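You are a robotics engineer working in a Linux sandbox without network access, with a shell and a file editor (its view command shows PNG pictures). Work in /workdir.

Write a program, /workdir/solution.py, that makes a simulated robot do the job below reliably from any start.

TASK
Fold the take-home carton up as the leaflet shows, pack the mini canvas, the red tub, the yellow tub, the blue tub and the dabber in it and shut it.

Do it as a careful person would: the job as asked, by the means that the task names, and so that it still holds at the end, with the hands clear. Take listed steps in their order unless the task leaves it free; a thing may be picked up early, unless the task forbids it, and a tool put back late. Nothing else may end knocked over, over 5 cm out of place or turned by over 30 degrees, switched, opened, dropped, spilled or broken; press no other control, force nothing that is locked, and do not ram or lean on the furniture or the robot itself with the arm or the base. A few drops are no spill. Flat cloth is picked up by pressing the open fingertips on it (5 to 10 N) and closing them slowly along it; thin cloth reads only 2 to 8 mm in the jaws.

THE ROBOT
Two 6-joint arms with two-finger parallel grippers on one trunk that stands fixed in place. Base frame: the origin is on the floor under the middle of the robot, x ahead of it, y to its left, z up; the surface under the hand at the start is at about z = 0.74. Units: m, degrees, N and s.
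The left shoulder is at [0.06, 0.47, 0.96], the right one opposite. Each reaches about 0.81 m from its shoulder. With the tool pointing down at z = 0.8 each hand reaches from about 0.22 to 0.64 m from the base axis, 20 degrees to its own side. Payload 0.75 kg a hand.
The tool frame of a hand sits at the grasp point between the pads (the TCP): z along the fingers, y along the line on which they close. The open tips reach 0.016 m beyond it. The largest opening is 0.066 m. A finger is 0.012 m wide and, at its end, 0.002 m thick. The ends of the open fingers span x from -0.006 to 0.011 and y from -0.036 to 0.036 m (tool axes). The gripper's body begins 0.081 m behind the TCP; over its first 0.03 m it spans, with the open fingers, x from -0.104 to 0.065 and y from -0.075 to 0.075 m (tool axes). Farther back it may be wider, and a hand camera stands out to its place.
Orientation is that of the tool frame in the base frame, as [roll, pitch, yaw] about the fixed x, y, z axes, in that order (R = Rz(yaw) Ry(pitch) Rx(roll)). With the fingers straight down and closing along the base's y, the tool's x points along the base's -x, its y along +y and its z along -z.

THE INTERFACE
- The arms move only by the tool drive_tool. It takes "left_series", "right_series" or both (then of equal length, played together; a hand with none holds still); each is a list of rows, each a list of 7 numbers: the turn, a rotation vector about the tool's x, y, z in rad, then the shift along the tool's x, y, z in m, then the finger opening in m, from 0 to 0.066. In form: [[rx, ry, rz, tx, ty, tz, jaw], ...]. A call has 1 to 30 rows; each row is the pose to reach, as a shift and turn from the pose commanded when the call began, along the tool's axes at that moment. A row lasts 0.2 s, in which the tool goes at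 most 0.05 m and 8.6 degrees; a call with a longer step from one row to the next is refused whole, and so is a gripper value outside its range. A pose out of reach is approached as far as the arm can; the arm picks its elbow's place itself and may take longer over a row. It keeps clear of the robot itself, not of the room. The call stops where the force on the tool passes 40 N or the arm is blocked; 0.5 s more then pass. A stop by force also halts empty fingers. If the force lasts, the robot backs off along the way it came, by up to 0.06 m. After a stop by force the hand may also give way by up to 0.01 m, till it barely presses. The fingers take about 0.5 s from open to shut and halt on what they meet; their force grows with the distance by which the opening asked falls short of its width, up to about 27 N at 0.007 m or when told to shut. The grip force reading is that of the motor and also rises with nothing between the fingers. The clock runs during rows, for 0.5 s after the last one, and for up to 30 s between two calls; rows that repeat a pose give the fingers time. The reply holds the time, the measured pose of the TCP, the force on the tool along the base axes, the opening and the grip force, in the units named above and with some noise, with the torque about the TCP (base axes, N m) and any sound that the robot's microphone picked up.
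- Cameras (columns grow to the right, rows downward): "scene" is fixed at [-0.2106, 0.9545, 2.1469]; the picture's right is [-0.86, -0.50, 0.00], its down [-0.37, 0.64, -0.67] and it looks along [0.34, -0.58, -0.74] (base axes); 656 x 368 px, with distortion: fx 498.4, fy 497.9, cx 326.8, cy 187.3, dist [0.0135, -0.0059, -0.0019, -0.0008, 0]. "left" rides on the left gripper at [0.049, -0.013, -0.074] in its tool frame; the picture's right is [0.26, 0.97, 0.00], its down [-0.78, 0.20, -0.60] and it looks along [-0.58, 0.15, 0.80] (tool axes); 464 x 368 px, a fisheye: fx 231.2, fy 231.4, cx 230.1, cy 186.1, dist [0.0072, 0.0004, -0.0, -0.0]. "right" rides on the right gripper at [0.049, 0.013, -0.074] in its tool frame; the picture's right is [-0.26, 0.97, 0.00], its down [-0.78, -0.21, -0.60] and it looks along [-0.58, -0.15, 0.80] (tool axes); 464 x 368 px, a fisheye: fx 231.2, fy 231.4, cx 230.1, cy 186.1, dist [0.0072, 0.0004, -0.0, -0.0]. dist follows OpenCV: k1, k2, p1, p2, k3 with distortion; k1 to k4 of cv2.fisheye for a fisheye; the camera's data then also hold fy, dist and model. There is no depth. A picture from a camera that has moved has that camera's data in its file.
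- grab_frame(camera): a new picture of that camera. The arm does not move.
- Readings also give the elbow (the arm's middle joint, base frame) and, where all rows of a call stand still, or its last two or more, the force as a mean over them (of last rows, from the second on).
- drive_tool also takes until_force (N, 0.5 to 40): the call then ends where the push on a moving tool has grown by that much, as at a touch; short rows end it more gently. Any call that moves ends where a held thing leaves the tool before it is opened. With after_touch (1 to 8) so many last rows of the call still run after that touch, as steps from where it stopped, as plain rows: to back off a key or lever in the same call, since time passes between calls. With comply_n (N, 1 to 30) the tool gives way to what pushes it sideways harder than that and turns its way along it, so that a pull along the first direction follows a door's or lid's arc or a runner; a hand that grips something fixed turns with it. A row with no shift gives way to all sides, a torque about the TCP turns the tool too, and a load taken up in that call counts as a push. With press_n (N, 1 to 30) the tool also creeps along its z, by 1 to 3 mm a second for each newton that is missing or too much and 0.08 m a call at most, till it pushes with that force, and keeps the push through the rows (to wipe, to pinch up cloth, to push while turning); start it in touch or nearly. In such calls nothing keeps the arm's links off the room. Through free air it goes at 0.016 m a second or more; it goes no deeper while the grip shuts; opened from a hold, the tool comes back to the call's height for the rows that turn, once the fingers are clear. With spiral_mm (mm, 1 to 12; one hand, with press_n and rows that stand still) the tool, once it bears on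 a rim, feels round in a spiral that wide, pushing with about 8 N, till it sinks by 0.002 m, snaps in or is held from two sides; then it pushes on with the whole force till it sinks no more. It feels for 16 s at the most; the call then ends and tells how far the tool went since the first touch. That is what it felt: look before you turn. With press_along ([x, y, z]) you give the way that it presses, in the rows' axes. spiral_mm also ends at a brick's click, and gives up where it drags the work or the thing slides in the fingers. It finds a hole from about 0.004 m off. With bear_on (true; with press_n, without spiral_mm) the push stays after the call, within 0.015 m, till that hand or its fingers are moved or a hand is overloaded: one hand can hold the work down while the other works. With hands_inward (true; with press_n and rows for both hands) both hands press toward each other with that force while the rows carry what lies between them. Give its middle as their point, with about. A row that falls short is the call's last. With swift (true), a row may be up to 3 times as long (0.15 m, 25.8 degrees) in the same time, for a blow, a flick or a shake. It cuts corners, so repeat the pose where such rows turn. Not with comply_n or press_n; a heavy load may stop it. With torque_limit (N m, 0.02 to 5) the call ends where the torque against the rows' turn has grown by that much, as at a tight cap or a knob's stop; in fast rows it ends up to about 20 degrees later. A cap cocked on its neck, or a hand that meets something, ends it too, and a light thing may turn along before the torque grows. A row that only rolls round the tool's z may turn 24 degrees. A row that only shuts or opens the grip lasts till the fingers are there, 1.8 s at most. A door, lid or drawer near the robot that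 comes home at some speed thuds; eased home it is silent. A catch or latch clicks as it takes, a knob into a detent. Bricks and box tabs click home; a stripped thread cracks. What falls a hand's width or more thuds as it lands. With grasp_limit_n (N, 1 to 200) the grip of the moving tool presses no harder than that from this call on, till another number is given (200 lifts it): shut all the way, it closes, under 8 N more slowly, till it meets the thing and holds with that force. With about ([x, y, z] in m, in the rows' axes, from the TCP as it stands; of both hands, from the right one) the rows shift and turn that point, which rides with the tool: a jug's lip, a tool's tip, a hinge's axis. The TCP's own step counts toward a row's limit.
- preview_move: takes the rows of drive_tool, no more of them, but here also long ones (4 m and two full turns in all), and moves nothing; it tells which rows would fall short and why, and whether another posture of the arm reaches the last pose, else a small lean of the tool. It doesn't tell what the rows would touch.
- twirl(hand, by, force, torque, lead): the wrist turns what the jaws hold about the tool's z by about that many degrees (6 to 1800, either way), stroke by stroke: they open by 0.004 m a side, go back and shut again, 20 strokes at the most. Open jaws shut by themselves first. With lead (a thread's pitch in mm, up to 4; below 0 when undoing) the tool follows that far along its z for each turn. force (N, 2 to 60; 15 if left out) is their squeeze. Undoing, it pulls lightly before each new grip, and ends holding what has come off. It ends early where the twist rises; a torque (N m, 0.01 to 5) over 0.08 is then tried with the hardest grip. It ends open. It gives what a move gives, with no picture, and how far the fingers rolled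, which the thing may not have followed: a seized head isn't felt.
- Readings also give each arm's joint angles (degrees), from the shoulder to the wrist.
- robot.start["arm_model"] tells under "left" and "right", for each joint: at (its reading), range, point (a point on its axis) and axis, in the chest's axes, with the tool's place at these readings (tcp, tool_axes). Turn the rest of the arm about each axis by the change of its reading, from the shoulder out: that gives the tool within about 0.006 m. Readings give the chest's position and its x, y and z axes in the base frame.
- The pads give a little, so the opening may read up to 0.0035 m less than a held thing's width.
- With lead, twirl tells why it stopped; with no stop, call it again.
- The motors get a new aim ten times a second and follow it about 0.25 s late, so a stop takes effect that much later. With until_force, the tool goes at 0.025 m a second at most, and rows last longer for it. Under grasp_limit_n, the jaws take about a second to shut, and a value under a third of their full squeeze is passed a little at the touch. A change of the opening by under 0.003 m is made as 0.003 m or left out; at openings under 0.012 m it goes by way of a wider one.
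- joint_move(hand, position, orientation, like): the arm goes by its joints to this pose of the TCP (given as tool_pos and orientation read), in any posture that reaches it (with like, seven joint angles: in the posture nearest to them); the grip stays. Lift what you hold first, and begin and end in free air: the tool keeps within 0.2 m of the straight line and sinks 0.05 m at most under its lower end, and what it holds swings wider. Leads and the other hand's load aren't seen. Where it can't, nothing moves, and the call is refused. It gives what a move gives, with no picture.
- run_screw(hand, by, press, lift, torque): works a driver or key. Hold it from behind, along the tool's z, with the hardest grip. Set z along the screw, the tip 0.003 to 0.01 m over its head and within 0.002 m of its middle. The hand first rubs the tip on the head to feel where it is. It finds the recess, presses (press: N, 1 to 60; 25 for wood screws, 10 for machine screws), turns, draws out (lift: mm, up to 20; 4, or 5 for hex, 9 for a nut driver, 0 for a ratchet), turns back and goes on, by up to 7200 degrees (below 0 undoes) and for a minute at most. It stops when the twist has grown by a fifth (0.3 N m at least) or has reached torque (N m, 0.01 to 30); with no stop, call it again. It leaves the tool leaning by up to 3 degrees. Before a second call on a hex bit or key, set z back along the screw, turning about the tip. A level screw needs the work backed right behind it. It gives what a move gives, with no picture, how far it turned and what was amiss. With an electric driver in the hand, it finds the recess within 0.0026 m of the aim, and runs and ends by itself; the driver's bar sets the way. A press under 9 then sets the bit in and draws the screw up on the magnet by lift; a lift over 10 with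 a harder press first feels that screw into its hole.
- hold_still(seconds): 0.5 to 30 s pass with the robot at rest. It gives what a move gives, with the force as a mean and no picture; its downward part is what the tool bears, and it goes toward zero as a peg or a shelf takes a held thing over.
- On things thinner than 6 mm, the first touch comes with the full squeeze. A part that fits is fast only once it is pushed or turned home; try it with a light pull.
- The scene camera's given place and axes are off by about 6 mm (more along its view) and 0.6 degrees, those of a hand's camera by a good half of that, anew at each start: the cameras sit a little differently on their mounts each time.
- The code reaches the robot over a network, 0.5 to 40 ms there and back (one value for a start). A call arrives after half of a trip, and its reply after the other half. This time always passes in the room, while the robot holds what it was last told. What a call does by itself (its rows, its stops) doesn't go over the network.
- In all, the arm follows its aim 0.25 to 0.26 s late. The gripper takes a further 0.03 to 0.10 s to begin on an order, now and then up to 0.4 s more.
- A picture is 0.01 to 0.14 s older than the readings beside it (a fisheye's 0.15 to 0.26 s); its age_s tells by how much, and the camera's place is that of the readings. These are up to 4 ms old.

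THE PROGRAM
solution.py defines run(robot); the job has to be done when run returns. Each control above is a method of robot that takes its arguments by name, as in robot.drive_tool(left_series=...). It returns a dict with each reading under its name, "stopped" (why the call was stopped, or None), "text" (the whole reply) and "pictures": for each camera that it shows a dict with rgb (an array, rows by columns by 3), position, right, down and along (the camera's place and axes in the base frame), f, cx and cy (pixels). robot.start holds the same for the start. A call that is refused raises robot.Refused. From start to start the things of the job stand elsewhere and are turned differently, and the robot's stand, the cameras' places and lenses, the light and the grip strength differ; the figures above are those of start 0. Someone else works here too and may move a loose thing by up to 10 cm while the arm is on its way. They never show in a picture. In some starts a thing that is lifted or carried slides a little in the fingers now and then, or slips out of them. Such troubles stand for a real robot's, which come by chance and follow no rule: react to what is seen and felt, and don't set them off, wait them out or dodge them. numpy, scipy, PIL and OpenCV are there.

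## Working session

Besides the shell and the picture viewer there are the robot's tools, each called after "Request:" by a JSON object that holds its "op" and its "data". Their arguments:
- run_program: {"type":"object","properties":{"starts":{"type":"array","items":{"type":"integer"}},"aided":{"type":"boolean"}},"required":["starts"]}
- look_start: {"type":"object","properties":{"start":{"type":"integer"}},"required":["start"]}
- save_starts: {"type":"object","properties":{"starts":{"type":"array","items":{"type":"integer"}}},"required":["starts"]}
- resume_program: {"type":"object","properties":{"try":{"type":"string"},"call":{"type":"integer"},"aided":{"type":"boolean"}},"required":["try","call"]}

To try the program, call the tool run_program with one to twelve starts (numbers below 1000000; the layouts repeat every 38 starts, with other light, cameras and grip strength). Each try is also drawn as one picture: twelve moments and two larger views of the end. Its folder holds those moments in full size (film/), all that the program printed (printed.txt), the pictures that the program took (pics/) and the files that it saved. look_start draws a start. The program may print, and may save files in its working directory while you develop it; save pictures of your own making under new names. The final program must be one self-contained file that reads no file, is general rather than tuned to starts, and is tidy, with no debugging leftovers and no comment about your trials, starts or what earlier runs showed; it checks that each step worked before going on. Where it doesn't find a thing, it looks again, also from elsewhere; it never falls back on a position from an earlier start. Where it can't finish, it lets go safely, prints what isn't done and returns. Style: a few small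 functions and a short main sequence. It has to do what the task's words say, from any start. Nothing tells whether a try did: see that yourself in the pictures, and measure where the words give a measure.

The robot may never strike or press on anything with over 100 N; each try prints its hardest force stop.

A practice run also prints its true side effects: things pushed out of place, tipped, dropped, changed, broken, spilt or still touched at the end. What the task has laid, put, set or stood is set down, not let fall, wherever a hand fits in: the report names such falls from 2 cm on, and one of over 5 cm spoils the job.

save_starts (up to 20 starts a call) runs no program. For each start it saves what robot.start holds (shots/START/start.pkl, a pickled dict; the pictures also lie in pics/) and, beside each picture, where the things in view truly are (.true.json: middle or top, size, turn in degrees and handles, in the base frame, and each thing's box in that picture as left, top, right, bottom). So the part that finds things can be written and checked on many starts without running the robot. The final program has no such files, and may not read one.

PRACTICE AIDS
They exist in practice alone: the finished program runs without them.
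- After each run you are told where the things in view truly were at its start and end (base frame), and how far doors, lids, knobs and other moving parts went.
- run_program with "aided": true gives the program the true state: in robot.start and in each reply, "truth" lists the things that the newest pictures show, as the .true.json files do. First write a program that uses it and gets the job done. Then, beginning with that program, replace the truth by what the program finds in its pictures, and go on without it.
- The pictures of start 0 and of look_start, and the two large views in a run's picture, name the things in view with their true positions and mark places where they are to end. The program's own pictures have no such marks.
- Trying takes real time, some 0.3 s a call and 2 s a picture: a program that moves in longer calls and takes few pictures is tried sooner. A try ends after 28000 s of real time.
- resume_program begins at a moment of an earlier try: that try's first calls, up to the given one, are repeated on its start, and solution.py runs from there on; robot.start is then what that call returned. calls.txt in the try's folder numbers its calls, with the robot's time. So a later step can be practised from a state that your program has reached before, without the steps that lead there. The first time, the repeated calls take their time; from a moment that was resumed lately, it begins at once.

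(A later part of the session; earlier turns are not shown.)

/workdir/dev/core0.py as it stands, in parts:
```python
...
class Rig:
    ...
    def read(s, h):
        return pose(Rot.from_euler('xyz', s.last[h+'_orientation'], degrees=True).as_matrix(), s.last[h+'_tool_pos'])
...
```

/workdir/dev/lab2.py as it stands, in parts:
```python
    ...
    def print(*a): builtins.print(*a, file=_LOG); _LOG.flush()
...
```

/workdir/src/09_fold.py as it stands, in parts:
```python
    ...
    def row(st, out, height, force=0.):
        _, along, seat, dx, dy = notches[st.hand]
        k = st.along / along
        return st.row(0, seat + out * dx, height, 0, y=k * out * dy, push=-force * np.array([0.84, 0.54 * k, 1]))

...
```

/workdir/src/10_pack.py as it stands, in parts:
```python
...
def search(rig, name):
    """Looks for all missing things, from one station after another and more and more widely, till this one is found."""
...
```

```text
start 3: the program ran to its end; ended at 332 s after 297 calls; force stops 1, the hardest at 40 N; side effects: none; picture: runs/042_start3/film.png
truly, at the start (base frame, m): take-home carton middle [0.48, -0.109, 0.741], turned -6.0 degrees; mini canvas middle [0.686, -0.398, 0.754], turned -26.0 degrees; take-home carton inside top [0.48, -0.108, 0.743], turned -6.0 degrees; red tub middle [0.441, 0.325, 0.756], turned -79.0 degrees; yellow tub middle [0.511, 0.338, 0.756], turned -39.0 degrees; blue tub middle [0.582, 0.352, 0.756], turned 1.0 degrees; dabber middle [0.632, -0.499, 0.754], turned 64.0 degrees; take-home carton left lid wing middle [0.401, 0.14, 0.741], turned to 0.0 degrees (shut 90.0, open 0.0); take-home carton left front ear middle [0.351, -0.218, 0.741], turned to -0.0 degrees (shut 90.0, open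 0.0); take-home carton front wall middle [0.466, -0.229, 0.741], turned to -0.0 degrees (shut 90.0, open 0.0); take-home carton wall top middle [0.463, -0.257, 0.741], turned to -0.0 degrees (shut 90.0, open 0.0); take-home carton left back ear middle [0.378, 0.023, 0.741], turned to 0.0 degrees (shut 90.0, open 0.0); take-home carton inner wall middle [0.46, -0.283, 0.741], turned to 0.0 degrees (shut 90.0, open 0.0); take-home carton left side middle [0.365, -0.097, 0.741], turned to -0.0 degrees (shut 90.0, open 0.0); take-home carton lid middle [0.506, 0.126, 0.741], turned to 0.0 degrees (shut 90.0, open 0.0); take-home carton back wall middle [0.493, 0.011, 0.741], turned to -0.0 degrees (shut 90.0, open 0.0)
truly, at the end (base frame, m): take-home carton middle [0.44, -0.101, 0.742], turned 18.0 degrees; mini canvas middle [0.686, -0.398, 0.754], turned -26.0 degrees; take-home carton inside top [0.439, -0.099, 0.743], turned 18.0 degrees; red tub middle [0.441, 0.325, 0.756], turned -79.0 degrees; dabber middle [0.632, -0.499, 0.754], turned 64.0 degrees; take-home carton left front ear middle [0.367, -0.253, 0.742], turned to 1.0 degrees (shut 90.0, open 0.0); take-home carton lid flap middle [0.334, 0.23, 0.742], turned to 0.1 degrees (shut 90.0, open 0.0); take-home carton inner wall middle [0.493, -0.268, 0.742], turned to 0.0 degrees (shut 90.0, open 0.0); take-home carton wall top middle [0.485, -0.242, 0.742], turned to -0.0 degrees (shut 90.0, open 0.0); take-home carton front wall middle [0.477, -0.216, 0.742], turned to 0.1 degrees (shut 90.0, open 0.0); tub board middle [0.518, 0.348, 0.749], turned -79.0 degrees; take-home carton left side middle [0.33, -0.136, 0.742], turned to 0.6 degrees (shut 90.0, open 0.0); take-home carton lid middle [0.368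, 0.124, 0.741], turned to 0.0 degrees (shut 90.0, open 0.0); take-home carton right lid wing middle [0.468, 0.159, 0.742], turned to 0.1 degrees (shut 90.0, open 0.0); take-home carton left lid wing middle [0.266, 0.095, 0.742], turned to 0.7 degrees (shut 90.0, open 0.0); take-home carton right front ear middle [0.587, -0.182, 0.742], turned to -0.1 degrees (shut 90.0, open 0.0)
truly, parts that move: take-home carton left lid wing turns from 90 (shut) to 0 (open) degrees: 0 at the start, -0.1 to 10.5 on the way, 0.7 at the end; take-home carton left front ear turns from 90 (shut) to 0 (open) degrees: -0 at the start, -0 to 1.1 on the way, 1 at the end; take-home carton front wall turns from 90 (shut) to 0 (open) degrees: -0 at the start, -0 to 0.3 on the way, 0.1 at the end; take-home carton wall top turns from 90 (shut) to 0 (open) degrees: -0 at the start, -0 to -0 on the way, -0 at the end; take-home carton left back ear turns from 90 (shut) to 0 (open) degrees: 0 at the start, -1.6 to 0 on the way, -1 at the end; take-home carton inner wall turns from 90 (shut) to 0 (open) degrees: 0 at the start, 0 to 0.1 on the way, 0 at the end; take-home carton left side turns from 90 (shut) to 0 (open) degrees: -0 at the start, -1.7 to 14.7 on the way, 0.6 at the end; take-home carton lid turns from 90 (shut) to 0 (open) degrees: 0 at the start, 0 to 0.1 on the way, 0 at the end

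start 7: the program ran to its end; ended at 220 s after 174 calls; force stops 0; side effects: none; picture: runs/042_start7/film.png
truly, at the start (base frame, m): take-home carton middle [0.465, -0.055, 0.741], turned 29.0 degrees; mini canvas middle [0.42, -0.318, 0.754], turned 60.0 degrees; take-home carton inside top [0.464, -0.053, 0.743], turned 29.0 degrees; red tub middle [0.566, 0.543, 0.756], turned 127.0 degrees; yellow tub middle [0.508, 0.499, 0.756], turned 167.0 degrees; blue tub middle [0.451, 0.455, 0.756], turned -153.0 degrees; dabber middle [0.518, -0.379, 0.754], turned 150.0 degrees; take-home carton left side middle [0.364, -0.111, 0.741], turned to 0.0 degrees (shut 90.0, open 0.0); take-home carton left back ear middle [0.305, -0.007, 0.741], turned to 0.0 degrees (shut 90.0, open 0.0); take-home carton back wall middle [0.406, 0.05, 0.741], turned to -0.0 degrees (shut 90.0, open 0.0); take-home carton lid middle [0.349, 0.151, 0.741], turned to -0.0 degrees (shut 90.0, open 0.0); take-home carton left front ear middle [0.424, -0.218, 0.741], turned to -0.0 degrees (shut 90.0, open 0.0); take-home carton left lid wing middle [0.255, 0.102, 0.741], turned to 0.0 degrees (shut 90.0, open 0.0); take-home carton lid flap middle [0.295, 0.248, 0.741], turned to 0.0 degrees (shut 90.0, open 0.0); take-home carton front wall middle [0.524, -0.16, 0.741], turned to -0.0 degrees (shut 90.0, open 0.0); take-home carton right lid wing middle [0.44, 0.206, 0.741], turned to 0.0 degrees (shut 90.0, open 0.0)
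truly, at the end (base frame, m): take-home carton middle [0.378, -0.036, 0.742], turned 16.0 degrees; mini canvas middle [0.42, -0.318, 0.754], turned 60.0 degrees; take-home carton inside top [0.378, -0.034, 0.743], turned 16.0 degrees; red tub middle [0.566, 0.543, 0.756], turned 127.0 degrees; yellow tub middle [0.508, 0.499, 0.756], turned 167.0 degrees; blue tub middle [0.451, 0.455, 0.756], turned -153.0 degrees; dabber middle [0.518, -0.379, 0.754], turned 150.0 degrees; take-home carton lid flap middle [0.284, 0.298, 0.742], turned to 0.0 degrees (shut 90.0, open 0.0); take-home carton left front ear middle [0.304, -0.184, 0.754], turned to 0.0 degrees (shut 90.0, open 0.0); take-home carton lid middle [0.314, 0.191, 0.741], turned to 0.0 degrees (shut 90.0, open 0.0); canvas board middle [0.473, -0.347, 0.749], turned 60.0 degrees; take-home carton right lid wing middle [0.415, 0.223, 0.742], turned to 0.0 degrees (shut 90.0, open 0.0); take-home carton inner wall middle [0.425, -0.205, 0.742], turned to 0.1 degrees (shut 90.0, open 0.0); take-home carton wall top middle [0.418, -0.179, 0.742], turned to -0.0 degrees (shut 90.0, open 0.0); take-home carton left lid wing middle [0.211, 0.166, 0.742], turned to 0.0 degrees (shut 90.0, open 0.0); take-home carton front wall middle [0.411, -0.152, 0.742], turned to 0.1 degrees (shut 90.0, open 0.0)
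truly, parts that move: take-home carton left side turns from 90 (shut) to 0 (open) degrees: 0 at the start, -0.3 to 68.1 on the way, 32.7 at the end; take-home carton left back ear turns from 90 (shut) to 0 (open) degrees: 0 at the start, -0.4 to 0.2 on the way, 0.2 at the end; take-home carton back wall turns from 90 (shut) to 0 (open) degrees: -0 at the start, -0 to -0 on the way, -0 at the end; take-home carton lid turns from 90 (shut) to 0 (open) degrees: -0 at the start, -0 to -0 on the way, 0 at the end; take-home carton left front ear turns from 90 (shut) to 0 (open) degrees: -0 at the start, -0 to 0.2 on the way, 0 at the end; take-home carton left lid wing turns from 90 (shut) to 0 (open) degrees: 0 at the start, 0 to 0 on the way, 0 at the end; take-home carton lid flap turns from 90 (shut) to 0 (open) degrees: 0 at the start, 0 to 0 on the way, 0 at the end; take-home carton front wall turns from 90 (shut) to 0 (open) degrees: -0 at the start, -0.1 to 0.1 on the way, 0.1 at the end

start 8: the program ran to its end; ended at 194 s after 177 calls; force stops 0; side effects: none; picture: runs/042_start8/film.png
truly, at the start (base frame, m): take-home carton middle [0.376, -0.053, 0.741], turned -5.0 degrees; mini canvas middle [0.491, -0.358, 0.754], turned 94.0 degrees; take-home carton inside top [0.376, -0.051, 0.743], turned -5.0 degrees; red tub middle [0.341, 0.435, 0.756], turned -110.0 degrees; yellow tub middle [0.408, 0.411, 0.756], turned -70.0 degrees; blue tub middle [0.476, 0.386, 0.756], turned -30.0 degrees; dabber middle [0.606, -0.355, 0.754], turned -176.0 degrees; take-home carton front wall middle [0.366, -0.173, 0.741], turned to -0.0 degrees (shut 90.0, open 0.0); take-home carton wall top middle [0.364, -0.201, 0.741], turned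 to -0.0 degrees (shut 90.0, open 0.0); take-home carton left front ear middle [0.251, -0.165, 0.741], turned to -0.0 degrees (shut 90.0, open 0.0); take-home carton inner wall middle [0.362, -0.227, 0.741], turned to 0.0 degrees (shut 90.0, open 0.0); take-home carton left side middle [0.261, -0.043, 0.741], turned to -0.0 degrees (shut 90.0, open 0.0); take-home carton right front ear middle [0.481, -0.185, 0.741], turned to -0.0 degrees (shut 90.0, open 0.0); take-home carton right side middle [0.492, -0.063, 0.741], turned to 0.0 degrees (shut 90.0, open 0.0); take-home carton left lid wing middle [0.291, 0.194, 0.741], turned to 0.0 degrees (shut 90.0, open 0.0); take-home carton lid middle [0.396, 0.182, 0.741], turned to 0.0 degrees (shut 90.0, open 0.0)
truly, at the end (base frame, m): take-home carton middle [0.386, -0.106, 0.741], turned -1.0 degrees; mini canvas middle [0.491, -0.358, 0.754], turned 94.0 degrees; take-home carton inside top [0.386, -0.104, 0.743], turned -1.0 degrees; red tub middle [0.341, 0.435, 0.756], turned -110.0 degrees; yellow tub middle [0.408, 0.411, 0.756], turned -70.0 degrees; blue tub middle [0.476, 0.386, 0.756], turned -30.0 degrees; dabber middle [0.606, -0.355, 0.754], turned -176.0 degrees; take-home carton inner wall middle [0.383, -0.281, 0.742], turned to 0.0 degrees (shut 90.0, open 0.0); take-home carton wall top middle [0.383, -0.254, 0.742], turned to 0.0 degrees (shut 90.0, open 0.0); take-home carton left front ear middle [0.269, -0.227, 0.747], turned to 0.0 degrees (shut 90.0, open 0.0); take-home carton front wall middle [0.384, -0.227, 0.742], turned to 0.0 degrees (shut 90.0, open 0.0); take-home carton lid flap middle [0.391, 0.241, 0.742], turned to 0.1 degrees (shut 90.0, open 0.0); tub board middle [0.419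, 0.415, 0.749], turned -110.0 degrees; take-home carton right front ear middle [0.499, -0.23, 0.745], turned to -0.2 degrees (shut 90.0, open 0.0); take-home carton left lid wing middle [0.283, 0.135, 0.742], turned to 0.4 degrees (shut 90.0, open 0.0); canvas board middle [0.551, -0.354, 0.749], turned 94.0 degrees
truly, parts that move: take-home carton front wall turns from 90 (shut) to 0 (open) degrees: -0 at the start, -0 to 0.1 on the way, 0 at the end; take-home carton wall top turns from 90 (shut) to 0 (open) degrees: -0 at the start, -0 to -0 on the way, 0 at the end; take-home carton left front ear turns from 90 (shut) to 0 (open) degrees: -0 at the start, -0 to -0 on the way, 0 at the end; take-home carton inner wall turns from 90 (shut) to 0 (open) degrees: 0 at the start, 0 to 0 on the way, 0 at the end; take-home carton left side turns from 90 (shut) to 0 (open) degrees: -0 at the start, -0 to 32.3 on the way, 12.1 at the end; take-home carton right front ear turns from 90 (shut) to 0 (open) degrees: -0 at the start, -0.3 to -0 on the way, -0.2 at the end; take-home carton right side turns from 90 (shut) to 0 (open) degrees: 0 at the start, 0 to 24.4 on the way, 7.8 at the end; take-home carton left lid wing turns from 90 (shut) to 0 (open) degrees: 0 at the start, 0 to 13.5 on the way, 0.4 at the end

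start 9: the program ran to its end; ended at 192 s after 163 calls; force stops 1, the hardest at 40 N; side effects: none; picture: runs/042_start9/film.png
truly, at the start (base frame, m): take-home carton middle [0.422, -0.07, 0.741], turned 35.0 degrees; mini canvas middle [0.543, -0.386, 0.754], turned -89.0 degrees; take-home carton inside top [0.421, -0.069, 0.743], turned 35.0 degrees; red tub middle [0.356, 0.432, 0.756], turned -88.0 degrees; yellow tub middle [0.428, 0.434, 0.756], turned -48.0 degrees; blue tub middle [0.5, 0.437, 0.756], turned -8.0 degrees; dabber middle [0.427, -0.383, 0.754], turned 1.0 degrees; take-home carton left side middle [0.327, -0.136, 0.741], turned to 0.0 degrees (shut 90.0, open 0.0); take-home carton left front ear middle [0.397, -0.236, 0.741], turned to 0.0 degrees (shut 90.0, open 0.0); take-home carton front wall middle [0.491, -0.169, 0.741], turned to -0.0 degrees (shut 90.0, open 0.0); take-home carton wall top middle [0.506, -0.191, 0.741], turned to -0.0 degrees (shut 90.0, open 0.0); take-home carton inner wall middle [0.522, -0.214, 0.741], turned to -0.0 degrees (shut 90.0, open 0.0); take-home carton left back ear middle [0.258, -0.037, 0.741], turned to 0.0 degrees (shut 90.0, open 0.0); take-home carton back wall middle [0.353, 0.029, 0.741], turned to -0.0 degrees (shut 90.0, open 0.0); take-home carton right side middle [0.517, -0.004, 0.741], turned to -0.0 degrees (shut 90.0, open 0.0); take-home carton right front ear middle [0.586, -0.104, 0.741], turned to -0.0 degrees (shut 90.0, open 0.0)
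truly, at the end (base frame, m): take-home carton middle [0.381, -0.121, 0.742], turned 3.0 degrees; mini canvas middle [0.543, -0.386, 0.754], turned -89.0 degrees; take-home carton inside top [0.381, -0.119, 0.743], turned 3.0 degrees; red tub middle [0.356, 0.432, 0.756], turned -88.0 degrees; yellow tub middle [0.428, 0.434, 0.756], turned -48.0 degrees; blue tub middle [0.5, 0.437, 0.756], turned -8.0 degrees; dabber middle [0.427, -0.383, 0.754], turned 1.0 degrees; take-home carton inner wall middle [0.39, -0.296, 0.742], turned to 0.0 degrees (shut 90.0, open 0.0); take-home carton wall top middle [0.388, -0.269, 0.742], turned to -0.0 degrees (shut 90.0, open 0.0); take-home carton left front ear middle [0.272, -0.249, 0.742], turned to 0.0 degrees (shut 90.0, open 0.0); take-home carton front wall middle [0.387, -0.242, 0.742], turned to 0.0 degrees (shut 90.0, open 0.0); take-home carton lid flap middle [0.365, 0.226, 0.742], turned to 0.1 degrees (shut 90.0, open 0.0); tub board middle [0.436, 0.443, 0.749], turned -88.0 degrees; canvas board middle [0.483, -0.387, 0.749], turned -89.0 degrees; take-home carton right front ear middle [0.502, -0.238, 0.746], turned to 0.0 degrees (shut 90.0, open 0.0); take-home carton left side middle [0.266, -0.127, 0.742], turned to 0.5 degrees (shut 90.0, open 0.0)
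truly, parts that move: take-home carton left side turns from 90 (shut) to 0 (open) degrees: 0 at the start, 0 to 13.9 on the way, 0.5 at the end; take-home carton left front ear turns from 90 (shut) to 0 (open) degrees: 0 at the start, 0 to 0 on the way, 0 at the end; take-home carton front wall turns from 90 (shut) to 0 (open) degrees: -0 at the start, -0 to 0.1 on the way, 0 at the end; take-home carton wall top turns from 90 (shut) to 0 (open) degrees: -0 at the start, -0 to -0 on the way, -0 at the end; take-home carton inner wall turns from 90 (shut) to 0 (open) degrees: -0 at the start, -0 to -0 on the way, 0 at the end; take-home carton left back ear turns from 90 (shut) to 0 (open) degrees: 0 at the start, 0 to 0 on the way, 0 at the end; take-home carton back wall turns from 90 (shut) to 0 (open) degrees: -0 at the start, -0 to -0 on the way, -0 at the end; take-home carton right side turns from 90 (shut) to 0 (open) degrees: -0 at the start, -0 to 29.7 on the way, 11 at the end

start 10: the program ran to its end; ended at 176 s after 155 calls; force stops 0; side effects: none; picture: runs/042_start10/film.png
truly, at the start (base frame, m): take-home carton middle [0.393, -0.104, 0.741], turned 13.0 degrees; mini canvas middle [0.592, -0.386, 0.754], turned -63.0 degrees; take-home carton inside top [0.392, -0.102, 0.743], turned 13.0 degrees; red tub middle [0.482, 0.366, 0.756], turned -94.0 degrees; yellow tub middle [0.553, 0.362, 0.756], turned -54.0 degrees; blue tub middle [0.625, 0.357, 0.756], turned -14.0 degrees; dabber middle [0.488, -0.434, 0.754], turned 27.0 degrees; take-home carton lid flap middle [0.312, 0.234, 0.741], turned to 0.0 degrees (shut 90.0, open 0.0); take-home carton lid middle [0.338, 0.126, 0.741], turned to -0.0 degrees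 (shut 90.0, open 0.0); take-home carton right lid wing middle [0.44, 0.154, 0.741], turned to 0.0 degrees (shut 90.0, open 0.0); take-home carton left side middle [0.28, -0.131, 0.741], turned to 0.0 degrees (shut 90.0, open 0.0); take-home carton left lid wing middle [0.234, 0.104, 0.741], turned to 0.0 degrees (shut 90.0, open 0.0); take-home carton left front ear middle [0.309, -0.25, 0.741], turned to -0.0 degrees (shut 90.0, open 0.0); take-home carton back wall middle [0.364, 0.014, 0.741], turned to -0.0 degrees (shut 90.0, open 0.0); take-home carton right back ear middle [0.477, 0.04, 0.741], turned to 0.0 degrees (shut 90.0, open 0.0); take-home carton front wall middle [0.421, -0.221, 0.741], turned to -0.0 degrees (shut 90.0, open 0.0)
truly, at the end (base frame, m): take-home carton middle [0.386, -0.113, 0.742], turned 16.0 degrees; mini canvas middle [0.592, -0.386, 0.754], turned -63.0 degrees; take-home carton inside top [0.386, -0.111, 0.743], turned 16.0 degrees; red tub middle [0.482, 0.366, 0.756], turned -94.0 degrees; dabber middle [0.488, -0.434, 0.754], turned 27.0 degrees; take-home carton left front ear middle [0.31, -0.262, 0.748], turned to 0.0 degrees (shut 90.0, open 0.0); take-home carton lid flap middle [0.289, 0.221, 0.742], turned to 0.1 degrees (shut 90.0, open 0.0); take-home carton inner wall middle [0.435, -0.281, 0.742], turned to 0.0 degrees (shut 90.0, open 0.0); take-home carton wall top middle [0.428, -0.255, 0.742], turned to 0.0 degrees (shut 90.0, open 0.0); take-home carton front wall middle [0.42, -0.229, 0.742], turned to 0.0 degrees (shut 90.0, open 0.0); take-home carton left side middle [0.276, -0.145, 0.748], turned to 15.1 degrees (shut 90.0, open 0.0); take-home carton right lid wing middle [0.421, 0.147, 0.742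], turned to 0.1 degrees (shut 90.0, open 0.0); take-home carton lid middle [0.32, 0.114, 0.741], turned to -0.0 degrees (shut 90.0, open 0.0); canvas board middle [0.539, -0.414, 0.749], turned -63.0 degrees; tub board middle [0.562, 0.369, 0.749], turned -94.0 degrees; take-home carton right front ear middle [0.531, -0.198, 0.743], turned to -0.1 degrees (shut 90.0, open 0.0)
truly, parts that move: take-home carton lid flap turns from 90 (shut) to 0 (open) degrees: 0 at the start, 0 to 0.1 on the way, 0.1 at the end; take-home carton lid turns from 90 (shut) to 0 (open) degrees: -0 at the start, -0 to -0 on the way, -0 at the end; take-home carton right lid wing turns from 90 (shut) to 0 (open) degrees: 0 at the start, 0 to 0.1 on the way, 0.1 at the end; take-home carton left side turns from 90 (shut) to 0 (open) degrees: 0 at the start, 0 to 37.9 on the way, 15.1 at the end; take-home carton left lid wing turns from 90 (shut) to 0 (open) degrees: 0 at the start, -0.1 to 37.8 on the way, 14.6 at the end; take-home carton left front ear turns from 90 (shut) to 0 (open) degrees: -0 at the start, -0 to 0.1 on the way, 0 at the end; take-home carton back wall turns from 90 (shut) to 0 (open) degrees: -0 at the start, -0 to -0 on the way, 0 at the end; take-home carton right back ear turns from 90 (shut) to 0 (open) degrees: 0 at the start, -0.2 to 0 on the way, -0.1 at the end

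start 13: the program ran to its end; ended at 202 s after 179 calls; force stops 0; side effects: none; picture: runs/042_start13/film.png
truly, at the start (base frame, m): take-home carton middle [0.433, -0.133, 0.741], turned 15.0 degrees; mini canvas middle [0.462, -0.443, 0.754], turned -117.0 degrees; take-home carton inside top [0.433, -0.131, 0.743], turned 15.0 degrees; red tub middle [0.326, 0.466, 0.756], turned -173.0 degrees; yellow tub middle [0.335, 0.395, 0.756], turned -133.0 degrees; blue tub middle [0.344, 0.323, 0.756], turned -93.0 degrees; dabber middle [0.362, -0.386, 0.754], turned -27.0 degrees; take-home carton lid middle [0.372, 0.096, 0.741], turned to 0.0 degrees (shut 90.0, open 0.0); take-home carton left lid wing middle [0.269, 0.072, 0.741], turned to 0.0 degrees (shut 90.0, open 0.0); take-home carton left side middle [0.321, -0.162, 0.741], turned to 0.0 degrees (shut 90.0, open 0.0); take-home carton lid flap middle [0.344, 0.203, 0.741], turned to 0.0 degrees (shut 90.0, open 0.0); take-home carton left back ear middle [0.29, -0.046, 0.741], turned to 0.0 degrees (shut 90.0, open 0.0); take-home carton right lid wing middle [0.474, 0.126, 0.741], turned to 0.0 degrees (shut 90.0, open 0.0); take-home carton back wall middle [0.402, -0.016, 0.741], turned to -0.0 degrees (shut 90.0, open 0.0); take-home carton left front ear middle [0.353, -0.281, 0.741], turned to -0.0 degrees (shut 90.0, open 0.0); take-home carton front wall middle [0.464, -0.249, 0.741], turned to -0.0 degrees (shut 90.0, open 0.0)
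truly, at the end (base frame, m): take-home carton middle [0.384, -0.115, 0.741], turned 4.0 degrees; mini canvas middle [0.462, -0.443, 0.754], turned -117.0 degrees; take-home carton inside top [0.384, -0.114, 0.743], turned 4.0 degrees; dabber middle [0.362, -0.386, 0.754], turned -27.0 degrees; tub board middle [0.344, 0.388, 0.749], turned -173.0 degrees; take-home carton inner wall middle [0.395, -0.29, 0.742], turned to 0.0 degrees (shut 90.0, open 0.0); take-home carton left front ear middle [0.277, -0.245, 0.747], turned to 0.0 degrees (shut 90.0, open 0.0); take-home carton wall top middle [0.393, -0.263, 0.742], turned to -0.0 degrees (shut 90.0, open 0.0); take-home carton lid flap middle [0.363, 0.231, 0.742], turned to 0.1 degrees (shut 90.0, open 0.0); take-home carton front wall middle [0.392, -0.236, 0.742], turned to 0.0 degrees (shut 90.0, open 0.0); canvas board middle [0.409, -0.416, 0.749], turned -117.0 degrees; take-home carton right front ear middle [0.507, -0.23, 0.747], turned to 0.5 degrees (shut 90.0, open 0.0); take-home carton left side middle [0.27, -0.122, 0.747], turned to 13.6 degrees (shut 90.0, open 0.0); take-home carton lid middle [0.37, 0.121, 0.741], turned to 0.0 degrees (shut 90.0, open 0.0); take-home carton left lid wing middle [0.265, 0.117, 0.747], turned to 18.4 degrees (shut 90.0, open 0.0); take-home carton right lid wing middle [0.475, 0.13, 0.742], turned to 0.1 degrees (shut 90.0, open 0.0)
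truly, parts that move: take-home carton lid turns from 90 (shut) to 0 (open) degrees: 0 at the start, 0 to 0 on the way, 0 at the end; take-home carton left lid wing turns from 90 (shut) to 0 (open) degrees: 0 at the start, 0 to 43.4 on the way, 18.4 at the end; take-home carton left side turns from 90 (shut) to 0 (open) degrees: 0 at the start, 0 to 35 on the way, 13.6 at the end; take-home carton lid flap turns from 90 (shut) to 0 (open) degrees: 0 at the start, 0 to 0.1 on the way, 0.1 at the end; take-home carton left back ear turns from 90 (shut) to 0 (open) degrees: 0 at the start, 0 to 0.2 on the way, 0.2 at the end; take-home carton right lid wing turns from 90 (shut) to 0 (open) degrees: 0 at the start, 0 to 0.1 on the way, 0.1 at the end; take-home carton back wall turns from 90 (shut) to 0 (open) degrees: -0 at the start, -0 to -0 on the way, -0 at the end; take-home carton left front ear turns from 90 (shut) to 0 (open) degrees: -0 at the start, -0 to -0 on the way, 0 at the end

start 14: the program ran to its end; ended at 313 s after 280 calls; force stops 1, the hardest at 40 N; side effects: none; picture: runs/042_start14/film.png
truly, at the start (base frame, m): take-home carton middle [0.345, -0.093, 0.741], turned 7.0 degrees; mini canvas middle [0.345, -0.439, 0.754], turned 101.0 degrees; take-home carton inside top [0.344, -0.092, 0.743], turned 7.0 degrees; red tub middle [0.287, 0.366, 0.756], turned -84.0 degrees; yellow tub middle [0.359, 0.374, 0.756], turned -44.0 degrees; blue tub middle [0.43, 0.381, 0.756], turned -4.0 degrees; dabber middle [0.459, -0.423, 0.754], turned -169.0 degrees; take-home carton front wall middle [0.36, -0.213, 0.741], turned to -0.0 degrees (shut 90.0, open 0.0); take-home carton left side middle [0.23, -0.108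, 0.741], turned to 0.0 degrees (shut 90.0, open 0.0); take-home carton wall top middle [0.363, -0.24, 0.741], turned to -0.0 degrees (shut 90.0, open 0.0); take-home carton left front ear middle [0.245, -0.229, 0.741], turned to -0.0 degrees (shut 90.0, open 0.0); take-home carton inner wall middle [0.367, -0.267, 0.741], turned to 0.0 degrees (shut 90.0, open 0.0); take-home carton right side middle [0.459, -0.079, 0.741], turned to 0.0 degrees (shut 90.0, open 0.0); take-home carton lid middle [0.315, 0.141, 0.741], turned to 0.0 degrees (shut 90.0, open 0.0); take-home carton right lid wing middle [0.419, 0.158, 0.741], turned to 0.0 degrees (shut 90.0, open 0.0); take-home carton lid flap middle [0.301, 0.251, 0.741], turned to 0.0 degrees (shut 90.0, open 0.0)
truly, at the end (base frame, m): take-home carton middle [0.407, -0.108, 0.742], turned 10.0 degrees; mini canvas middle [0.345, -0.439, 0.754], turned 101.0 degrees; take-home carton inside top [0.407, -0.107, 0.743], turned 10.0 degrees; red tub middle [0.287, 0.366, 0.756], turned -84.0 degrees; yellow tub middle [0.359, 0.374, 0.756], turned -44.0 degrees; blue tub middle [0.43, 0.381, 0.756], turned -4.0 degrees; dabber middle [0.459, -0.423, 0.754], turned -169.0 degrees; tub board middle [0.366, 0.383, 0.749], turned -84.0 degrees; take-home carton left front ear middle [0.315, -0.249, 0.742], turned to 0.6 degrees (shut 90.0, open 0.0); take-home carton lid flap middle [0.346, 0.233, 0.742], turned to 0.1 degrees (shut 90.0, open 0.0); canvas board middle [0.404, -0.428, 0.749], turned 101.0 degrees; take-home carton inner wall middle [0.438, -0.281, 0.742], turned to 0.1 degrees (shut 90.0, open 0.0); take-home carton wall top middle [0.434, -0.254, 0.742], turned to -0.0 degrees (shut 90.0, open 0.0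); take-home carton front wall middle [0.429, -0.227, 0.742], turned to 0.0 degrees (shut 90.0, open 0.0); take-home carton left side middle [0.293, -0.129, 0.741], turned to -0.0 degrees (shut 90.0, open 0.0); take-home carton lid middle [0.365, 0.124, 0.741], turned to 0.0 degrees (shut 90.0, open 0.0)
truly, parts that move: take-home carton front wall turns from 90 (shut) to 0 (open) degrees: -0 at the start, -0.1 to 0.1 on the way, 0 at the end; take-home carton left side turns from 90 (shut) to 0 (open) degrees: 0 at the start, -0.1 to 14.8 on the way, -0 at the end; take-home carton wall top turns from 90 (shut) to 0 (open) degrees: -0 at the start, -0 to -0 on the way, -0 at the end; take-home carton left front ear turns from 90 (shut) to 0 (open) degrees: -0 at the start, -0 to 0.6 on the way, 0.6 at the end; take-home carton inner wall turns from 90 (shut) to 0 (open) degrees: 0 at the start, 0 to 0.1 on the way, 0.1 at the end; take-home carton right side turns from 90 (shut) to 0 (open) degrees: 0 at the start, 0 to 23.1 on the way, 5 at the end; take-home carton lid turns from 90 (shut) to 0 (open) degrees: 0 at the start, 0 to 0 on the way, 0 at the end; take-home carton right lid wing turns from 90 (shut) to 0 (open) degrees: 0 at the start, 0 to 0.1 on the way, 0.1 at the end

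start 16: the program ran to its end; ended at 191 s after 159 calls; force stops 0; side effects: none; picture: runs/042_start16/film.png
truly, at the start (base frame, m): take-home carton middle [0.495, -0.158, 0.741], turned 17.0 degrees; mini canvas middle [0.442, -0.446, 0.754], turned 69.0 degrees; take-home carton inside top [0.494, -0.156, 0.743], turned 17.0 degrees; red tub middle [0.41, 0.275, 0.756], turned -89.0 degrees; yellow tub middle [0.482, 0.277, 0.756], turned -49.0 degrees; blue tub middle [0.554, 0.279, 0.756], turned -9.0 degrees; dabber middle [0.548, -0.492, 0.754], turned 159.0 degrees; take-home carton left side middle [0.384, -0.191, 0.741], turned to 0.0 degrees (shut 90.0, open 0.0); take-home carton left front ear middle [0.42, -0.309, 0.741], turned to -0.0 degrees (shut 90.0, open 0.0); take-home carton left back ear middle [0.349, -0.076, 0.741], turned to 0.0 degrees (shut 90.0, open 0.0); take-home carton front wall middle [0.53, -0.273, 0.741], turned to -0.0 degrees (shut 90.0, open 0.0); take-home carton back wall middle [0.46, -0.042, 0.741], turned to -0.0 degrees (shut 90.0, open 0.0); take-home carton wall top middle [0.538, -0.299, 0.741], turned to -0.0 degrees (shut 90.0, open 0.0); take-home carton left lid wing middle [0.324, 0.041, 0.741], turned to 0.0 degrees (shut 90.0, open 0.0); take-home carton lid flap middle [0.394, 0.174, 0.741], turned to 0.0 degrees (shut 90.0, open 0.0); take-home carton inner wall middle [0.546, -0.325, 0.741], turned to 0.0 degrees (shut 90.0, open 0.0)
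truly, at the end (base frame, m): take-home carton middle [0.388, -0.131, 0.742], turned 23.0 degrees; mini canvas middle [0.442, -0.446, 0.754], turned 69.0 degrees; take-home carton inside top [0.387, -0.129, 0.743], turned 23.0 degrees; red tub middle [0.43, 0.278, 0.756], turned -87.0 degrees; yellow tub middle [0.501, 0.281, 0.756], turned -47.0 degrees; blue tub middle [0.573, 0.285, 0.756], turned -7.0 degrees; dabber middle [0.548, -0.492, 0.754], turned 159.0 degrees; take-home carton left front ear middle [0.33, -0.288, 0.748], turned to 0.1 degrees (shut 90.0, open 0.0); take-home carton wall top middle [0.446, -0.267, 0.742], turned to -0.0 degrees (shut 90.0, open 0.0); take-home carton inner wall middle [0.456, -0.292, 0.742], turned to 0.0 degrees (shut 90.0, open 0.0); take-home carton front wall middle [0.435, -0.242, 0.742], turned to 0.0 degrees (shut 90.0, open 0.0); take-home carton left side middle [0.282, -0.176, 0.748], turned to 14.4 degrees (shut 90.0, open 0.0); take-home carton lid flap middle [0.252, 0.189, 0.742], turned to 0.1 degrees (shut 90.0, open 0.0); tub board middle [0.509, 0.29, 0.749], turned -87.0 degrees; take-home carton right lid wing middle [0.392, 0.131, 0.742], turned to 0.1 degrees (shut 90.0, open 0.0); canvas board middle [0.498, -0.467, 0.749], turned 69.0 degrees
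truly, parts that move: take-home carton left side turns from 90 (shut) to 0 (open) degrees: 0 at the start, 0 to 37 on the way, 14.4 at the end; take-home carton left front ear turns from 90 (shut) to 0 (open) degrees: -0 at the start, -0 to 0.1 on the way, 0.1 at the end; take-home carton left back ear turns from 90 (shut) to 0 (open) degrees: 0 at the start, 0 to 0.9 on the way, 0.3 at the end; take-home carton front wall turns from 90 (shut) to 0 (open) degrees: -0 at the start, -0 to 0.1 on the way, 0 at the end; take-home carton back wall turns from 90 (shut) to 0 (open) degrees: -0 at the start, -0 to 0.1 on the way, 0 at the end; take-home carton wall top turns from 90 (shut) to 0 (open) degrees: -0 at the start, -0 to -0 on the way, -0 at the end; take-home carton left lid wing turns from 90 (shut) to 0 (open) degrees: 0 at the start, -1.1 to 38.3 on the way, 10.9 at the end; take-home carton lid flap turns from 90 (shut) to 0 (open) degrees: 0 at the start, 0 to 0.2 on the way, 0.1 at the end

start 18: the program ran to its end; ended at 192 s after 161 calls; force stops 0; side effects: none; picture: runs/042_start18/film.png
truly, at the start (base frame, m): take-home carton middle [0.378, -0.072, 0.741], turned 6.0 degrees; mini canvas middle [0.502, -0.435, 0.754], turned -124.0 degrees; take-home carton inside top [0.378, -0.07, 0.743], turned 6.0 degrees; red tub middle [0.416, 0.445, 0.756], turned -112.0 degrees; yellow tub middle [0.483, 0.418, 0.756], turned -72.0 degrees; blue tub middle [0.549, 0.391, 0.756], turned -32.0 degrees; dabber middle [0.41, -0.366, 0.754], turned -34.0 degrees; take-home carton left side middle [0.263, -0.084, 0.741], turned to -0.0 degrees (shut 90.0, open 0.0); take-home carton lid middle [0.354, 0.163, 0.741], turned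 to -0.0 degrees (shut 90.0, open 0.0); take-home carton left lid wing middle [0.248, 0.155, 0.741], turned to 0.0 degrees (shut 90.0, open 0.0); take-home carton back wall middle [0.366, 0.048, 0.741], turned to -0.0 degrees (shut 90.0, open 0.0); take-home carton left back ear middle [0.251, 0.036, 0.741], turned to 0.0 degrees (shut 90.0, open 0.0); take-home carton lid flap middle [0.342, 0.274, 0.741], turned to 0.0 degrees (shut 90.0, open 0.0); take-home carton left front ear middle [0.276, -0.206, 0.741], turned to -0.0 degrees (shut 90.0, open 0.0); take-home carton right lid wing middle [0.458, 0.178, 0.741], turned to 0.0 degrees (shut 90.0, open 0.0); take-home carton front wall middle [0.391, -0.192, 0.741], turned to -0.0 degrees (shut 90.0, open 0.0)
truly, at the end (base frame, m): take-home carton middle [0.388, -0.071, 0.742], turned 16.0 degrees; mini canvas middle [0.502, -0.435, 0.754], turned -124.0 degrees; take-home carton inside top [0.387, -0.069, 0.743], turned 16.0 degrees; red tub middle [0.416, 0.445, 0.756], turned -112.0 degrees; yellow tub middle [0.483, 0.418, 0.756], turned -72.0 degrees; blue tub middle [0.549, 0.391, 0.756], turned -32.0 degrees; dabber middle [0.41, -0.366, 0.754], turned -34.0 degrees; take-home carton lid flap middle [0.294, 0.263, 0.742], turned to 0.0 degrees (shut 90.0, open 0.0); take-home carton left front ear middle [0.309, -0.22, 0.746], turned to 1.1 degrees (shut 90.0, open 0.0); take-home carton inner wall middle [0.435, -0.24, 0.742], turned to 0.1 degrees (shut 90.0, open 0.0); canvas board middle [0.452, -0.401, 0.749], turned -124.0 degrees; take-home carton wall top middle [0.427, -0.214, 0.742], turned to 0.0 degrees (shut 90.0, open 0.0); take-home carton lid middle [0.324, 0.157, 0.741], turned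 to 0.0 degrees (shut 90.0, open 0.0); take-home carton right lid wing middle [0.425, 0.188, 0.742], turned to 0.1 degrees (shut 90.0, open 0.0); take-home carton front wall middle [0.42, -0.187, 0.742], turned to 0.6 degrees (shut 90.0, open 0.0); tub board middle [0.493, 0.422, 0.749], turned -112.0 degrees
truly, parts that move: take-home carton left side turns from 90 (shut) to 0 (open) degrees: -0 at the start, -0.4 to 25.8 on the way, 8.7 at the end; take-home carton lid turns from 90 (shut) to 0 (open) degrees: -0 at the start, -0 to -0 on the way, 0 at the end; take-home carton left lid wing turns from 90 (shut) to 0 (open) degrees: 0 at the start, 0 to 45.1 on the way, 19.1 at the end; take-home carton back wall turns from 90 (shut) to 0 (open) degrees: -0 at the start, -0 to -0 on the way, -0 at the end; take-home carton left back ear turns from 90 (shut) to 0 (open) degrees: 0 at the start, -0.3 to 1.1 on the way, 1.1 at the end; take-home carton lid flap turns from 90 (shut) to 0 (open) degrees: 0 at the start, 0 to 0 on the way, 0 at the end; take-home carton left front ear turns from 90 (shut) to 0 (open) degrees: -0 at the start, -0 to 1.4 on the way, 1.1 at the end; take-home carton right lid wing turns from 90 (shut) to 0 (open) degrees: 0 at the start, 0 to 0.1 on the way, 0.1 at the end
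```

```bash
cd /workdir; cat > scratch/el.py <<'E'
import re,sys,glob
run=sys.argv[1]; res={}
for d in sorted(glob.glob(f'runs/{run}_start*'),key=lambda s:int(s.split('start')[1])):
    L=open(d+'/log.txt').read().split('\n'); row=[]
    for i,l in enumerate(L):
        if l.startswith('VAR'):
            _,name,k=l.split(); up=None; edge=None
            for m in L[i+1:i+9]:
                if m.startswith('VAR'): break
                if ' edge |' in m: edge=m
                if ' up |' in m: up=m; break
            if not up: row.append(f'{name}{k}:?'); continue
            e=[float(x) for x in re.search(r' e\[([^\]]*)\]',up).group(1).split()]
            g=re.search(r'gap ([\d.]+)/(-?\d+)',up); ok=float(g.group(2))>0.5
            res.setdefault((name,int(k)),[]).append(ok); row.append(f"{name}{k}:{'OK' if ok else '--'}")
    print(d.split('start')[1],*row)
for name in ('sideR','wingL','sideL'):
    print(name,*[f"{k}:{sum(res.get((name,k),[]))}/{len(res.get((name,k),[]))}" for k in range(6)])
E
python3 scratch/el.py 042
```

```text
0 sideR2:OK sideR0:-- sideR4:OK sideR5:OK sideR3:OK sideR1:OK wingL1:OK wingL5:OK wingL4:? wingL3:OK wingL0:OK wingL2:OK sideL0:OK sideL4:OK sideL5:OK sideL1:OK sideL3:OK sideL2:OK
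1 sideR3:OK sideR0:OK sideR1:OK sideR5:OK sideR2:OK sideR4:OK wingL2:OK wingL4:OK wingL3:OK wingL5:OK wingL0:OK wingL1:OK sideL4:OK sideL5:OK sideL1:-- sideL0:-- sideL2:OK sideL3:?
2 sideR5:OK sideR2:OK sideR1:OK wingL3:OK wingL2:OK wingL0:OK wingL5:OK wingL1:OK wingL4:OK sideL0:OK sideL5:OK sideL2:OK
3 sideR4:-- sideR2:OK sideR3:OK sideR1:OK sideR5:? sideR0:OK wingL2:OK wingL0:OK wingL4:OK wingL1:OK wingL3:OK wingL5:OK sideL4:OK sideL0:OK sideL1:OK sideL3:OK sideL5:OK sideL2:OK
7 sideR4:OK sideR0:-- sideR3:OK sideR5:OK sideR2:OK sideR1:OK sideL1:OK sideL2:OK sideL5:OK
8 sideR3:OK sideR5:OK sideR0:OK wingL1:OK wingL2:OK wingL5:OK wingL3:OK wingL0:OK wingL4:OK sideL3:OK sideL0:OK sideL4:OK
9 sideR4:OK sideR1:OK sideR5:OK wingL4:OK sideL2:OK sideL3:OK sideL1:OK sideL5:OK sideL0:OK sideL4:OK
10 sideR5:OK sideR3:OK sideR2:OK wingL3:OK wingL1:OK wingL2:OK sideL1:OK sideL3:OK sideL0:OK
13 sideR2:OK sideR5:OK sideR0:OK sideR4:OK sideR1:OK sideR3:OK wingL1:OK wingL5:OK wingL3:OK sideL0:OK sideL5:OK sideL1:OK
14 sideR4:OK sideR0:OK sideR1:OK sideR5:OK sideR2:OK sideR3:OK wingL3:OK wingL5:OK wingL0:-- wingL2:OK wingL4:OK wingL1:OK sideL0:OK sideL4:OK sideL1:OK sideL5:? sideL2:-- sideL3:?
16 sideR1:OK sideR0:OK sideR3:OK wingL1:OK wingL5:OK wingL4:OK sideL1:OK sideL3:OK sideL0:OK
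18 sideR1:OK sideR0:OK sideR3:OK wingL4:OK wingL5:OK wingL3:OK sideL5:OK sideL2:OK sideL0:OK
sideR 0:7/9 1:10/10 2:8/8 3:10/10 4:6/7 5:9/9
wingL 0:5/6 1:9/9 2:7/7 3:9/9 4:8/8 5:9/9
sideL 0:10/11 1:8/9 2:7/8 3:6/6 4:6/6 5:8/8
```

```bash
cd /workdir; cut -c1-170 runs/042_start1/log.txt | head -120
```

```text
 see 6 lrlr 0.95 0.96x226 0.91x209 0.92x77 0.95x578 mm+7
 board 0.57 [0.384 0.418] 30 edge 0.206
 board 0.52 [ 0.516 -0.398] 168 edge 0.206
== mark 6 sideR
 here -70.3; (0,0,0) 4.9
MOVE slide [ 0.39 -0.11] 5
 stances front r along -95 lean 0 tilt 0 side -1 score 14.5; back l along 104 lean -30 tilt 0 side 1 score 11.9;
 see 9 rl 0.87 0.84x160 0.87x279 mm+8
 see 18 lr 0.92 0.95x125 0.92x299 mm+8
  -> 18 t=18 [ 0.404 -0.109] 8
== mark 18 sideR
 here -0.5; (0,0,0) 5.1
MOVE slide [ 0.39 -0.11] 5
 stances front r along 95 lean 15 tilt 0 side -1 score 13.4; back l along -104 lean 15 tilt 0 side 1 score 13.3;
 see 21 rl 0.94 0.87x88 0.94x269 mm+7
 see 30 lr 0.96 0.96x207 0.96x306 
  -> 30 t=31 [ 0.392 -0.106] 5
== mark 30 sideR
ACT sideR edge_lab 4.3
 stances sideR r along -15 lean 8 tilt -7 side 1 score 4.3; sideR l along 0 lean -30 tilt 15 side 1 score 10.5;
 see 33 rl 0.91 0.92x169 0.91x333 mm+8
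 see 37 r 0.92 0.92x158 
 holder 13.0 [-6. 12. 25.]
 see 40 r 0.90 0.90x134 mm+7
VAR sideR 3
 #43 down | r [112 -10  4] e[1 -0 0] F[1 2 4] gap 62.1/0 | hold 28 | | [0.397, -0.105, 0.741] 5.0 0
 #44 edge | r [107 -11  5] e[-2 -0 1] F[20 2 7] gap 64.6/8 | hold 35 | | [0.397, -0.105, 0.741] 5.0 0
 #45 up | r [102 -14 17] e[-5 -4 -1] F[23 3 -4] gap 65.6/8 | hold 32 | sideR=13 | [0.394, -0.107, 0.741] 4.0 0
 see 49 r 0.90 0.90x134 
VAR sideR 0
 #51 down | r [113 -12  5] e[1 -2 1] F[10 6 5] gap 61.8/0 | hold 25 | sideR=1 | [0.394, -0.107, 0.741] 4.0 0
 #52 edge | r [108 -12  5] e[-1 -2 1] F[5 -3 7] gap 64.0/4 | hold 27 | | [0.394, -0.107, 0.741] 4.0 0
 #53 up | r [104 -14 17] e[-3 -4 -2] F[24 7 -7] gap 64.6/7 | hold 27 | sideR=14 | [0.393, -0.109, 0.741] 3.0 0
 see 57 r 0.91 0.91x135 
VAR sideR 1
 #60 down | r [112 -12  4] e[-0 -2 0] F[12 6 6] gap 62.1/0 | hold 24 | sideR=1 | [0.393, -0.109, 0.741] 3.0 0
 #61 edge | r [109 -12  5] e[-1 -2 1] F[15 4 8] gap 63.7/4 | hold 27 | | [0.393, -0.109, 0.741] 3.0 0
 #62 ease | r [107 -12  6] e[-2 -2 2] F[3 -5 -1] gap 64.3/6 | hold 25 | | [0.393, -0.109, 0.741] 3.0 0
 #63 up | r [105 -14 17] e[-2 -4 -2] F[25 7 -7] gap 65.0/8 | hold 27 | sideR=14 | [0.392, -0.11, 0.741] 3.0 0
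 see 68 lr 0.93 0.89x185 0.93x383 mm+8
  -> 68 t=70 [ 0.387 -0.117] 2
== mark 68 sideR
ACT sideR edge_lab 9.2
 stances sideR r along -15 lean 0 tilt -7 side 1 score 9.2; sideR l along 0 lean -30 tilt 15 side 1 score 11.6;
 see 71 rl 0.91 0.93x160 0.91x326 mm+7
 see 77 r 0.89 0.89x149 mm+8
 holder 18.7 [ 0.  1. 27.]
 see 80 r 0.90 0.90x133 
VAR sideR 5
 #83 down | r [114 -18  4] e[2 -3 0] F[12 8 2] gap 61.8/0 | hold 28 | sideR=1 | [0.394, -0.114, 0.741] 3.0 0
 #84 edge | r [107 -17  5] e[-2 -2 2] F[9 -2 2] gap 65.0/7 | hold 31 | | [0.394, -0.114, 0.741] 3.0 0
 #85 ease | r [107 -17  6] e[-2 -2 2] F[3 -7 -0] gap 65.0/8 | hold 31 | | [0.394, -0.114, 0.741] 3.0 0
 #86 up | r [104 -18 17] e[-3 -3 -1] F[23 5 -5] gap 65.9/9 | hold 34 | sideR=15 | [0.393, -0.114, 0.741] 2.0 0
 see 90 r 0.89 0.89x136 mm+7
VAR sideR 2
 #93 down | r [113 -17  3] e[1 -2 -0] F[12 8 2] gap 61.8/0 | hold 35 | sideR=2 | [0.393, -0.114, 0.741] 2.0 0
 #94 edge | r [108 -16  4] e[-1 -1 1] F[17 5 6] gap 63.4/3 | hold 33 | | [0.393, -0.114, 0.741] 2.0 0
 #95 ease | r [107 -16  5] e[-2 -1 2] F[-3 -8 0] gap 64.0/5 | hold 34 | | [0.393, -0.114, 0.741] 2.0 0
 #96 up | r [104 -17 17] e[-3 -2 -0] F[18 5 -6] gap 65.0/7 | hold 32 | sideR=17 | [0.392, -0.115, 0.741] 2.0 0
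 see 100 r 0.88 0.88x135 mm+8
VAR sideR 4
 #103 down | r [113 -18  3] e[1 -3 -0] F[3 0 4] gap 62.1/0 | hold 30 | sideR=4 | [0.392, -0.115, 0.741] 2.0 0
 #104 edge | r [107 -17  4] e[-2 -2 1] F[14 -2 10] gap 64.3/6 | hold 31 | | [0.392, -0.115, 0.741] 2.0 0
 #105 ease | r [106 -17  5] e[-2 -2 2] F[3 -8 1] gap 64.6/7 | hold 31 | | [0.392, -0.115, 0.741] 2.0 0
 #106 up | r [103 -17 20] e[-5 -2 2] F[27 9 -3] gap 65.3/8 | hold 33 | sideR=23 | [0.392, -0.115, 0.741] 2.0 0
 see 111 lr 0.91 0.87x194 0.91x365 mm+8
  -> 111 t=119 [ 0.387 -0.122] 2 sideR=8(8)
== mark 111 wingL
 here 1.3; (-1,1,1) -15.5 (-2,1,1) -15.5 (-1,1,2) -15.4 (-2,1,2) -15.4 (-1,2,2) -15.5 (-1,2,1) -15.5 (0,2,2) -15.4 (0,2,1) -9.9 (0,2,0) 3.3 (-1,2,0) -0.0
ACT wingL edge_lab 1.3
 stances wingL l along 250 lean 0 tilt -7 side -1 score 4.8; wingL r along 235 lean -42 tilt -15 side -1 score 1.3;
 see 114 lr 0.92 0.90x258 0.92x405 
 see 118 l 0.90 0.90x252 
 holder 14.2 [-7. -9. 26.]
 see 121 l 0.86 0.86x203 
VAR wingL 2
 #124 down | l [-97 249  5] e[3 -2 2] F[-5 6 9] gap 62.1/0 | hold 28 | sideR=8 | [0.392, -0.112, 0.742] 2.0 0
 #125 edge | l [-95 248  5] e[2 -3 1] F[-12  0  9] gap 64.0/5 | hold 25 | | [0.392, -0.112, 0.742] 2.0 0
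 #126 ease | l [-95 248  5] e[2 -3 1] F[-14  5  5] gap 64.3/6 | hold 25 | | [0.392, -0.112, 0.742] 2.0 0
 #127 up | l [-94 249 15] e[2 -2 -0] F[-11 -1 -10] gap 64.3/6 | hold 24 | wingL=15 | [0.392, -0.112, 0.742] 2.0 0
 see 131 l 0.87 0.87x205 
VAR wingL 4
 #134 down | l [-101 253  5] e[-1 2 2] F[-3 6 20] gap 61.8/0 | hold 22 | wingL=0 | [0.392, -0.112, 0.742] 2.0 0
 #135 edge | l [-95 253  5] e[2 2 2] F[-18  6 17] gap 64.6/6 | hold 25 | | [0.392, -0.112, 0.742] 2.0 0
 #136 ease | l [-95 253  5] e[2 2 2] F[-20 11 10] gap 65.6/9 | hold 26 | | [0.392, -0.112, 0.742] 2.0 0
 #137 up | l [-94 254 13] e[2 3 -2] F[-17  3 -9] gap 65.3/8 | hold 27 | wingL=12 | [0.392, -0.112, 0.742] 2.0 0
 see 141 l 0.87 0.87x201 mm+7
VAR wingL 3
 #144 down | l [-100 254  4] e[-0 2 2] F[-6 8 18] gap 62.1/1 | hold 25 | wingL=1 | [0.392, -0.111, 0.742] 2.0 0
 #145 edge | l [-96 253  4] e[1 2 1] F[-21 11 22] gap 65.0/8 | hold 27 | | [0.391, -0.111, 0.742] 2.0 0
 #146 up | l [-95 254 12] e[1 3 -3] F[-18  2 -9] gap 65.3/8 | hold 27 | wingL=12 | [0.391, -0.111, 0.742] 2.0 0
 see 151 lr 0.96 0.95x281 0.96x450 mm+7
  -> 151 t=171 [ 0.387 -0.117] 2
== mark 151 wingL
ACT wingL edge_lab 5.0
 stances wingL l along 250 lean 0 tilt -7 side -1 score 5.0; wingL r along 235 lean -42 tilt -15 side -1 score 5.5;
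 see 154 lr 0.93 0.92x256 0.93x405 mm+8
 see 158 l 0.89 0.89x251 mm+8
 holder 13.6 [-6. -9. 25.]
 see 160 l 0.88 0.88x206 mm+8
VAR wingL 5
 #163 down | l [-104 251  3] e[-4 1 0] F[-2 3 12] gap 62.1/0 | hold 26 | wingL=0 | [0.392, -0.108, 0.742] 3.0 0
 #164 edge | l [-95 252  4] e[2 1 1] F[-18  7 10] gap 65.0/8 | hold 25 | | [0.391, -0.108, 0.742] 3.0 0
 #165 ease | l [-95 252  4] e[2 1 1] F[-17  7  7] gap 65.0/8 | hold 25 | | [0.391, -0.108, 0.742] 3.0 0
 #166 up | l [-94 252 14] e[2 1 -1] F[-16  0 -10] gap 65.0/7 | hold 26 | wingL=16 | [0.391, -0.108, 0.742] 3.0 0
 see 169 l 0.87 0.87x205 mm+7
VAR wingL 0
 #172 down | l [-103 250  4] e[-3 -1 1] F[-3 3 13] gap 61.8/0 | hold 23 | wingL=2 | [0.392, -0.108, 0.742] 3.0 0
 #173 edge | l [-102 250  4] e[-5 -1 1] F[-16  7 18] gap 64.3/6 | hold 25 | | [0.392, -0.108, 0.742] 3.0 0
 #174 up | l [-93 250 15] e[2 -1 -0] F[-11 -1 -10] gap 64.3/6 | hold 23 | wingL=17 | [0.391, -0.107, 0.742] 3.0 0
 see 178 l 0.85 0.85x205 mm+8
VAR wingL 1
 #181 down | l [-98 251  4] e[1 -0 2] F[-4 4 14] gap 62.1/0 | hold 23 | wingL=2 | [0.391, -0.107, 0.742] 3.0 0
 #182 edge | l [-97 251  4] e[-0 0 1] F[-16  6 18] gap 64.0/5 | hold 24 | | [0.391, -0.107, 0.742] 3.0 0
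 #183 ease | l [-95 251  4] e[2 0 2] F[-15  6  8] gap 64.3/6 | hold 23 | | [0.391, -0.107, 0.742] 3.0 0
 #184 up | l [-93 251 16] e[3 0 1] F[-11 -1 -9] gap 64.3/6 | hold 24 | wingL=20 | [0.392, -0.108, 0.742] 3.0 0
 see 189 lr 0.96 0.94x283 0.96x457 mm+7
  -> 189 t=212 [ 0.385 -0.115] 4 wingL=6(5)
== mark 189 sideL
ACT sideL edge_lab 3.3
```

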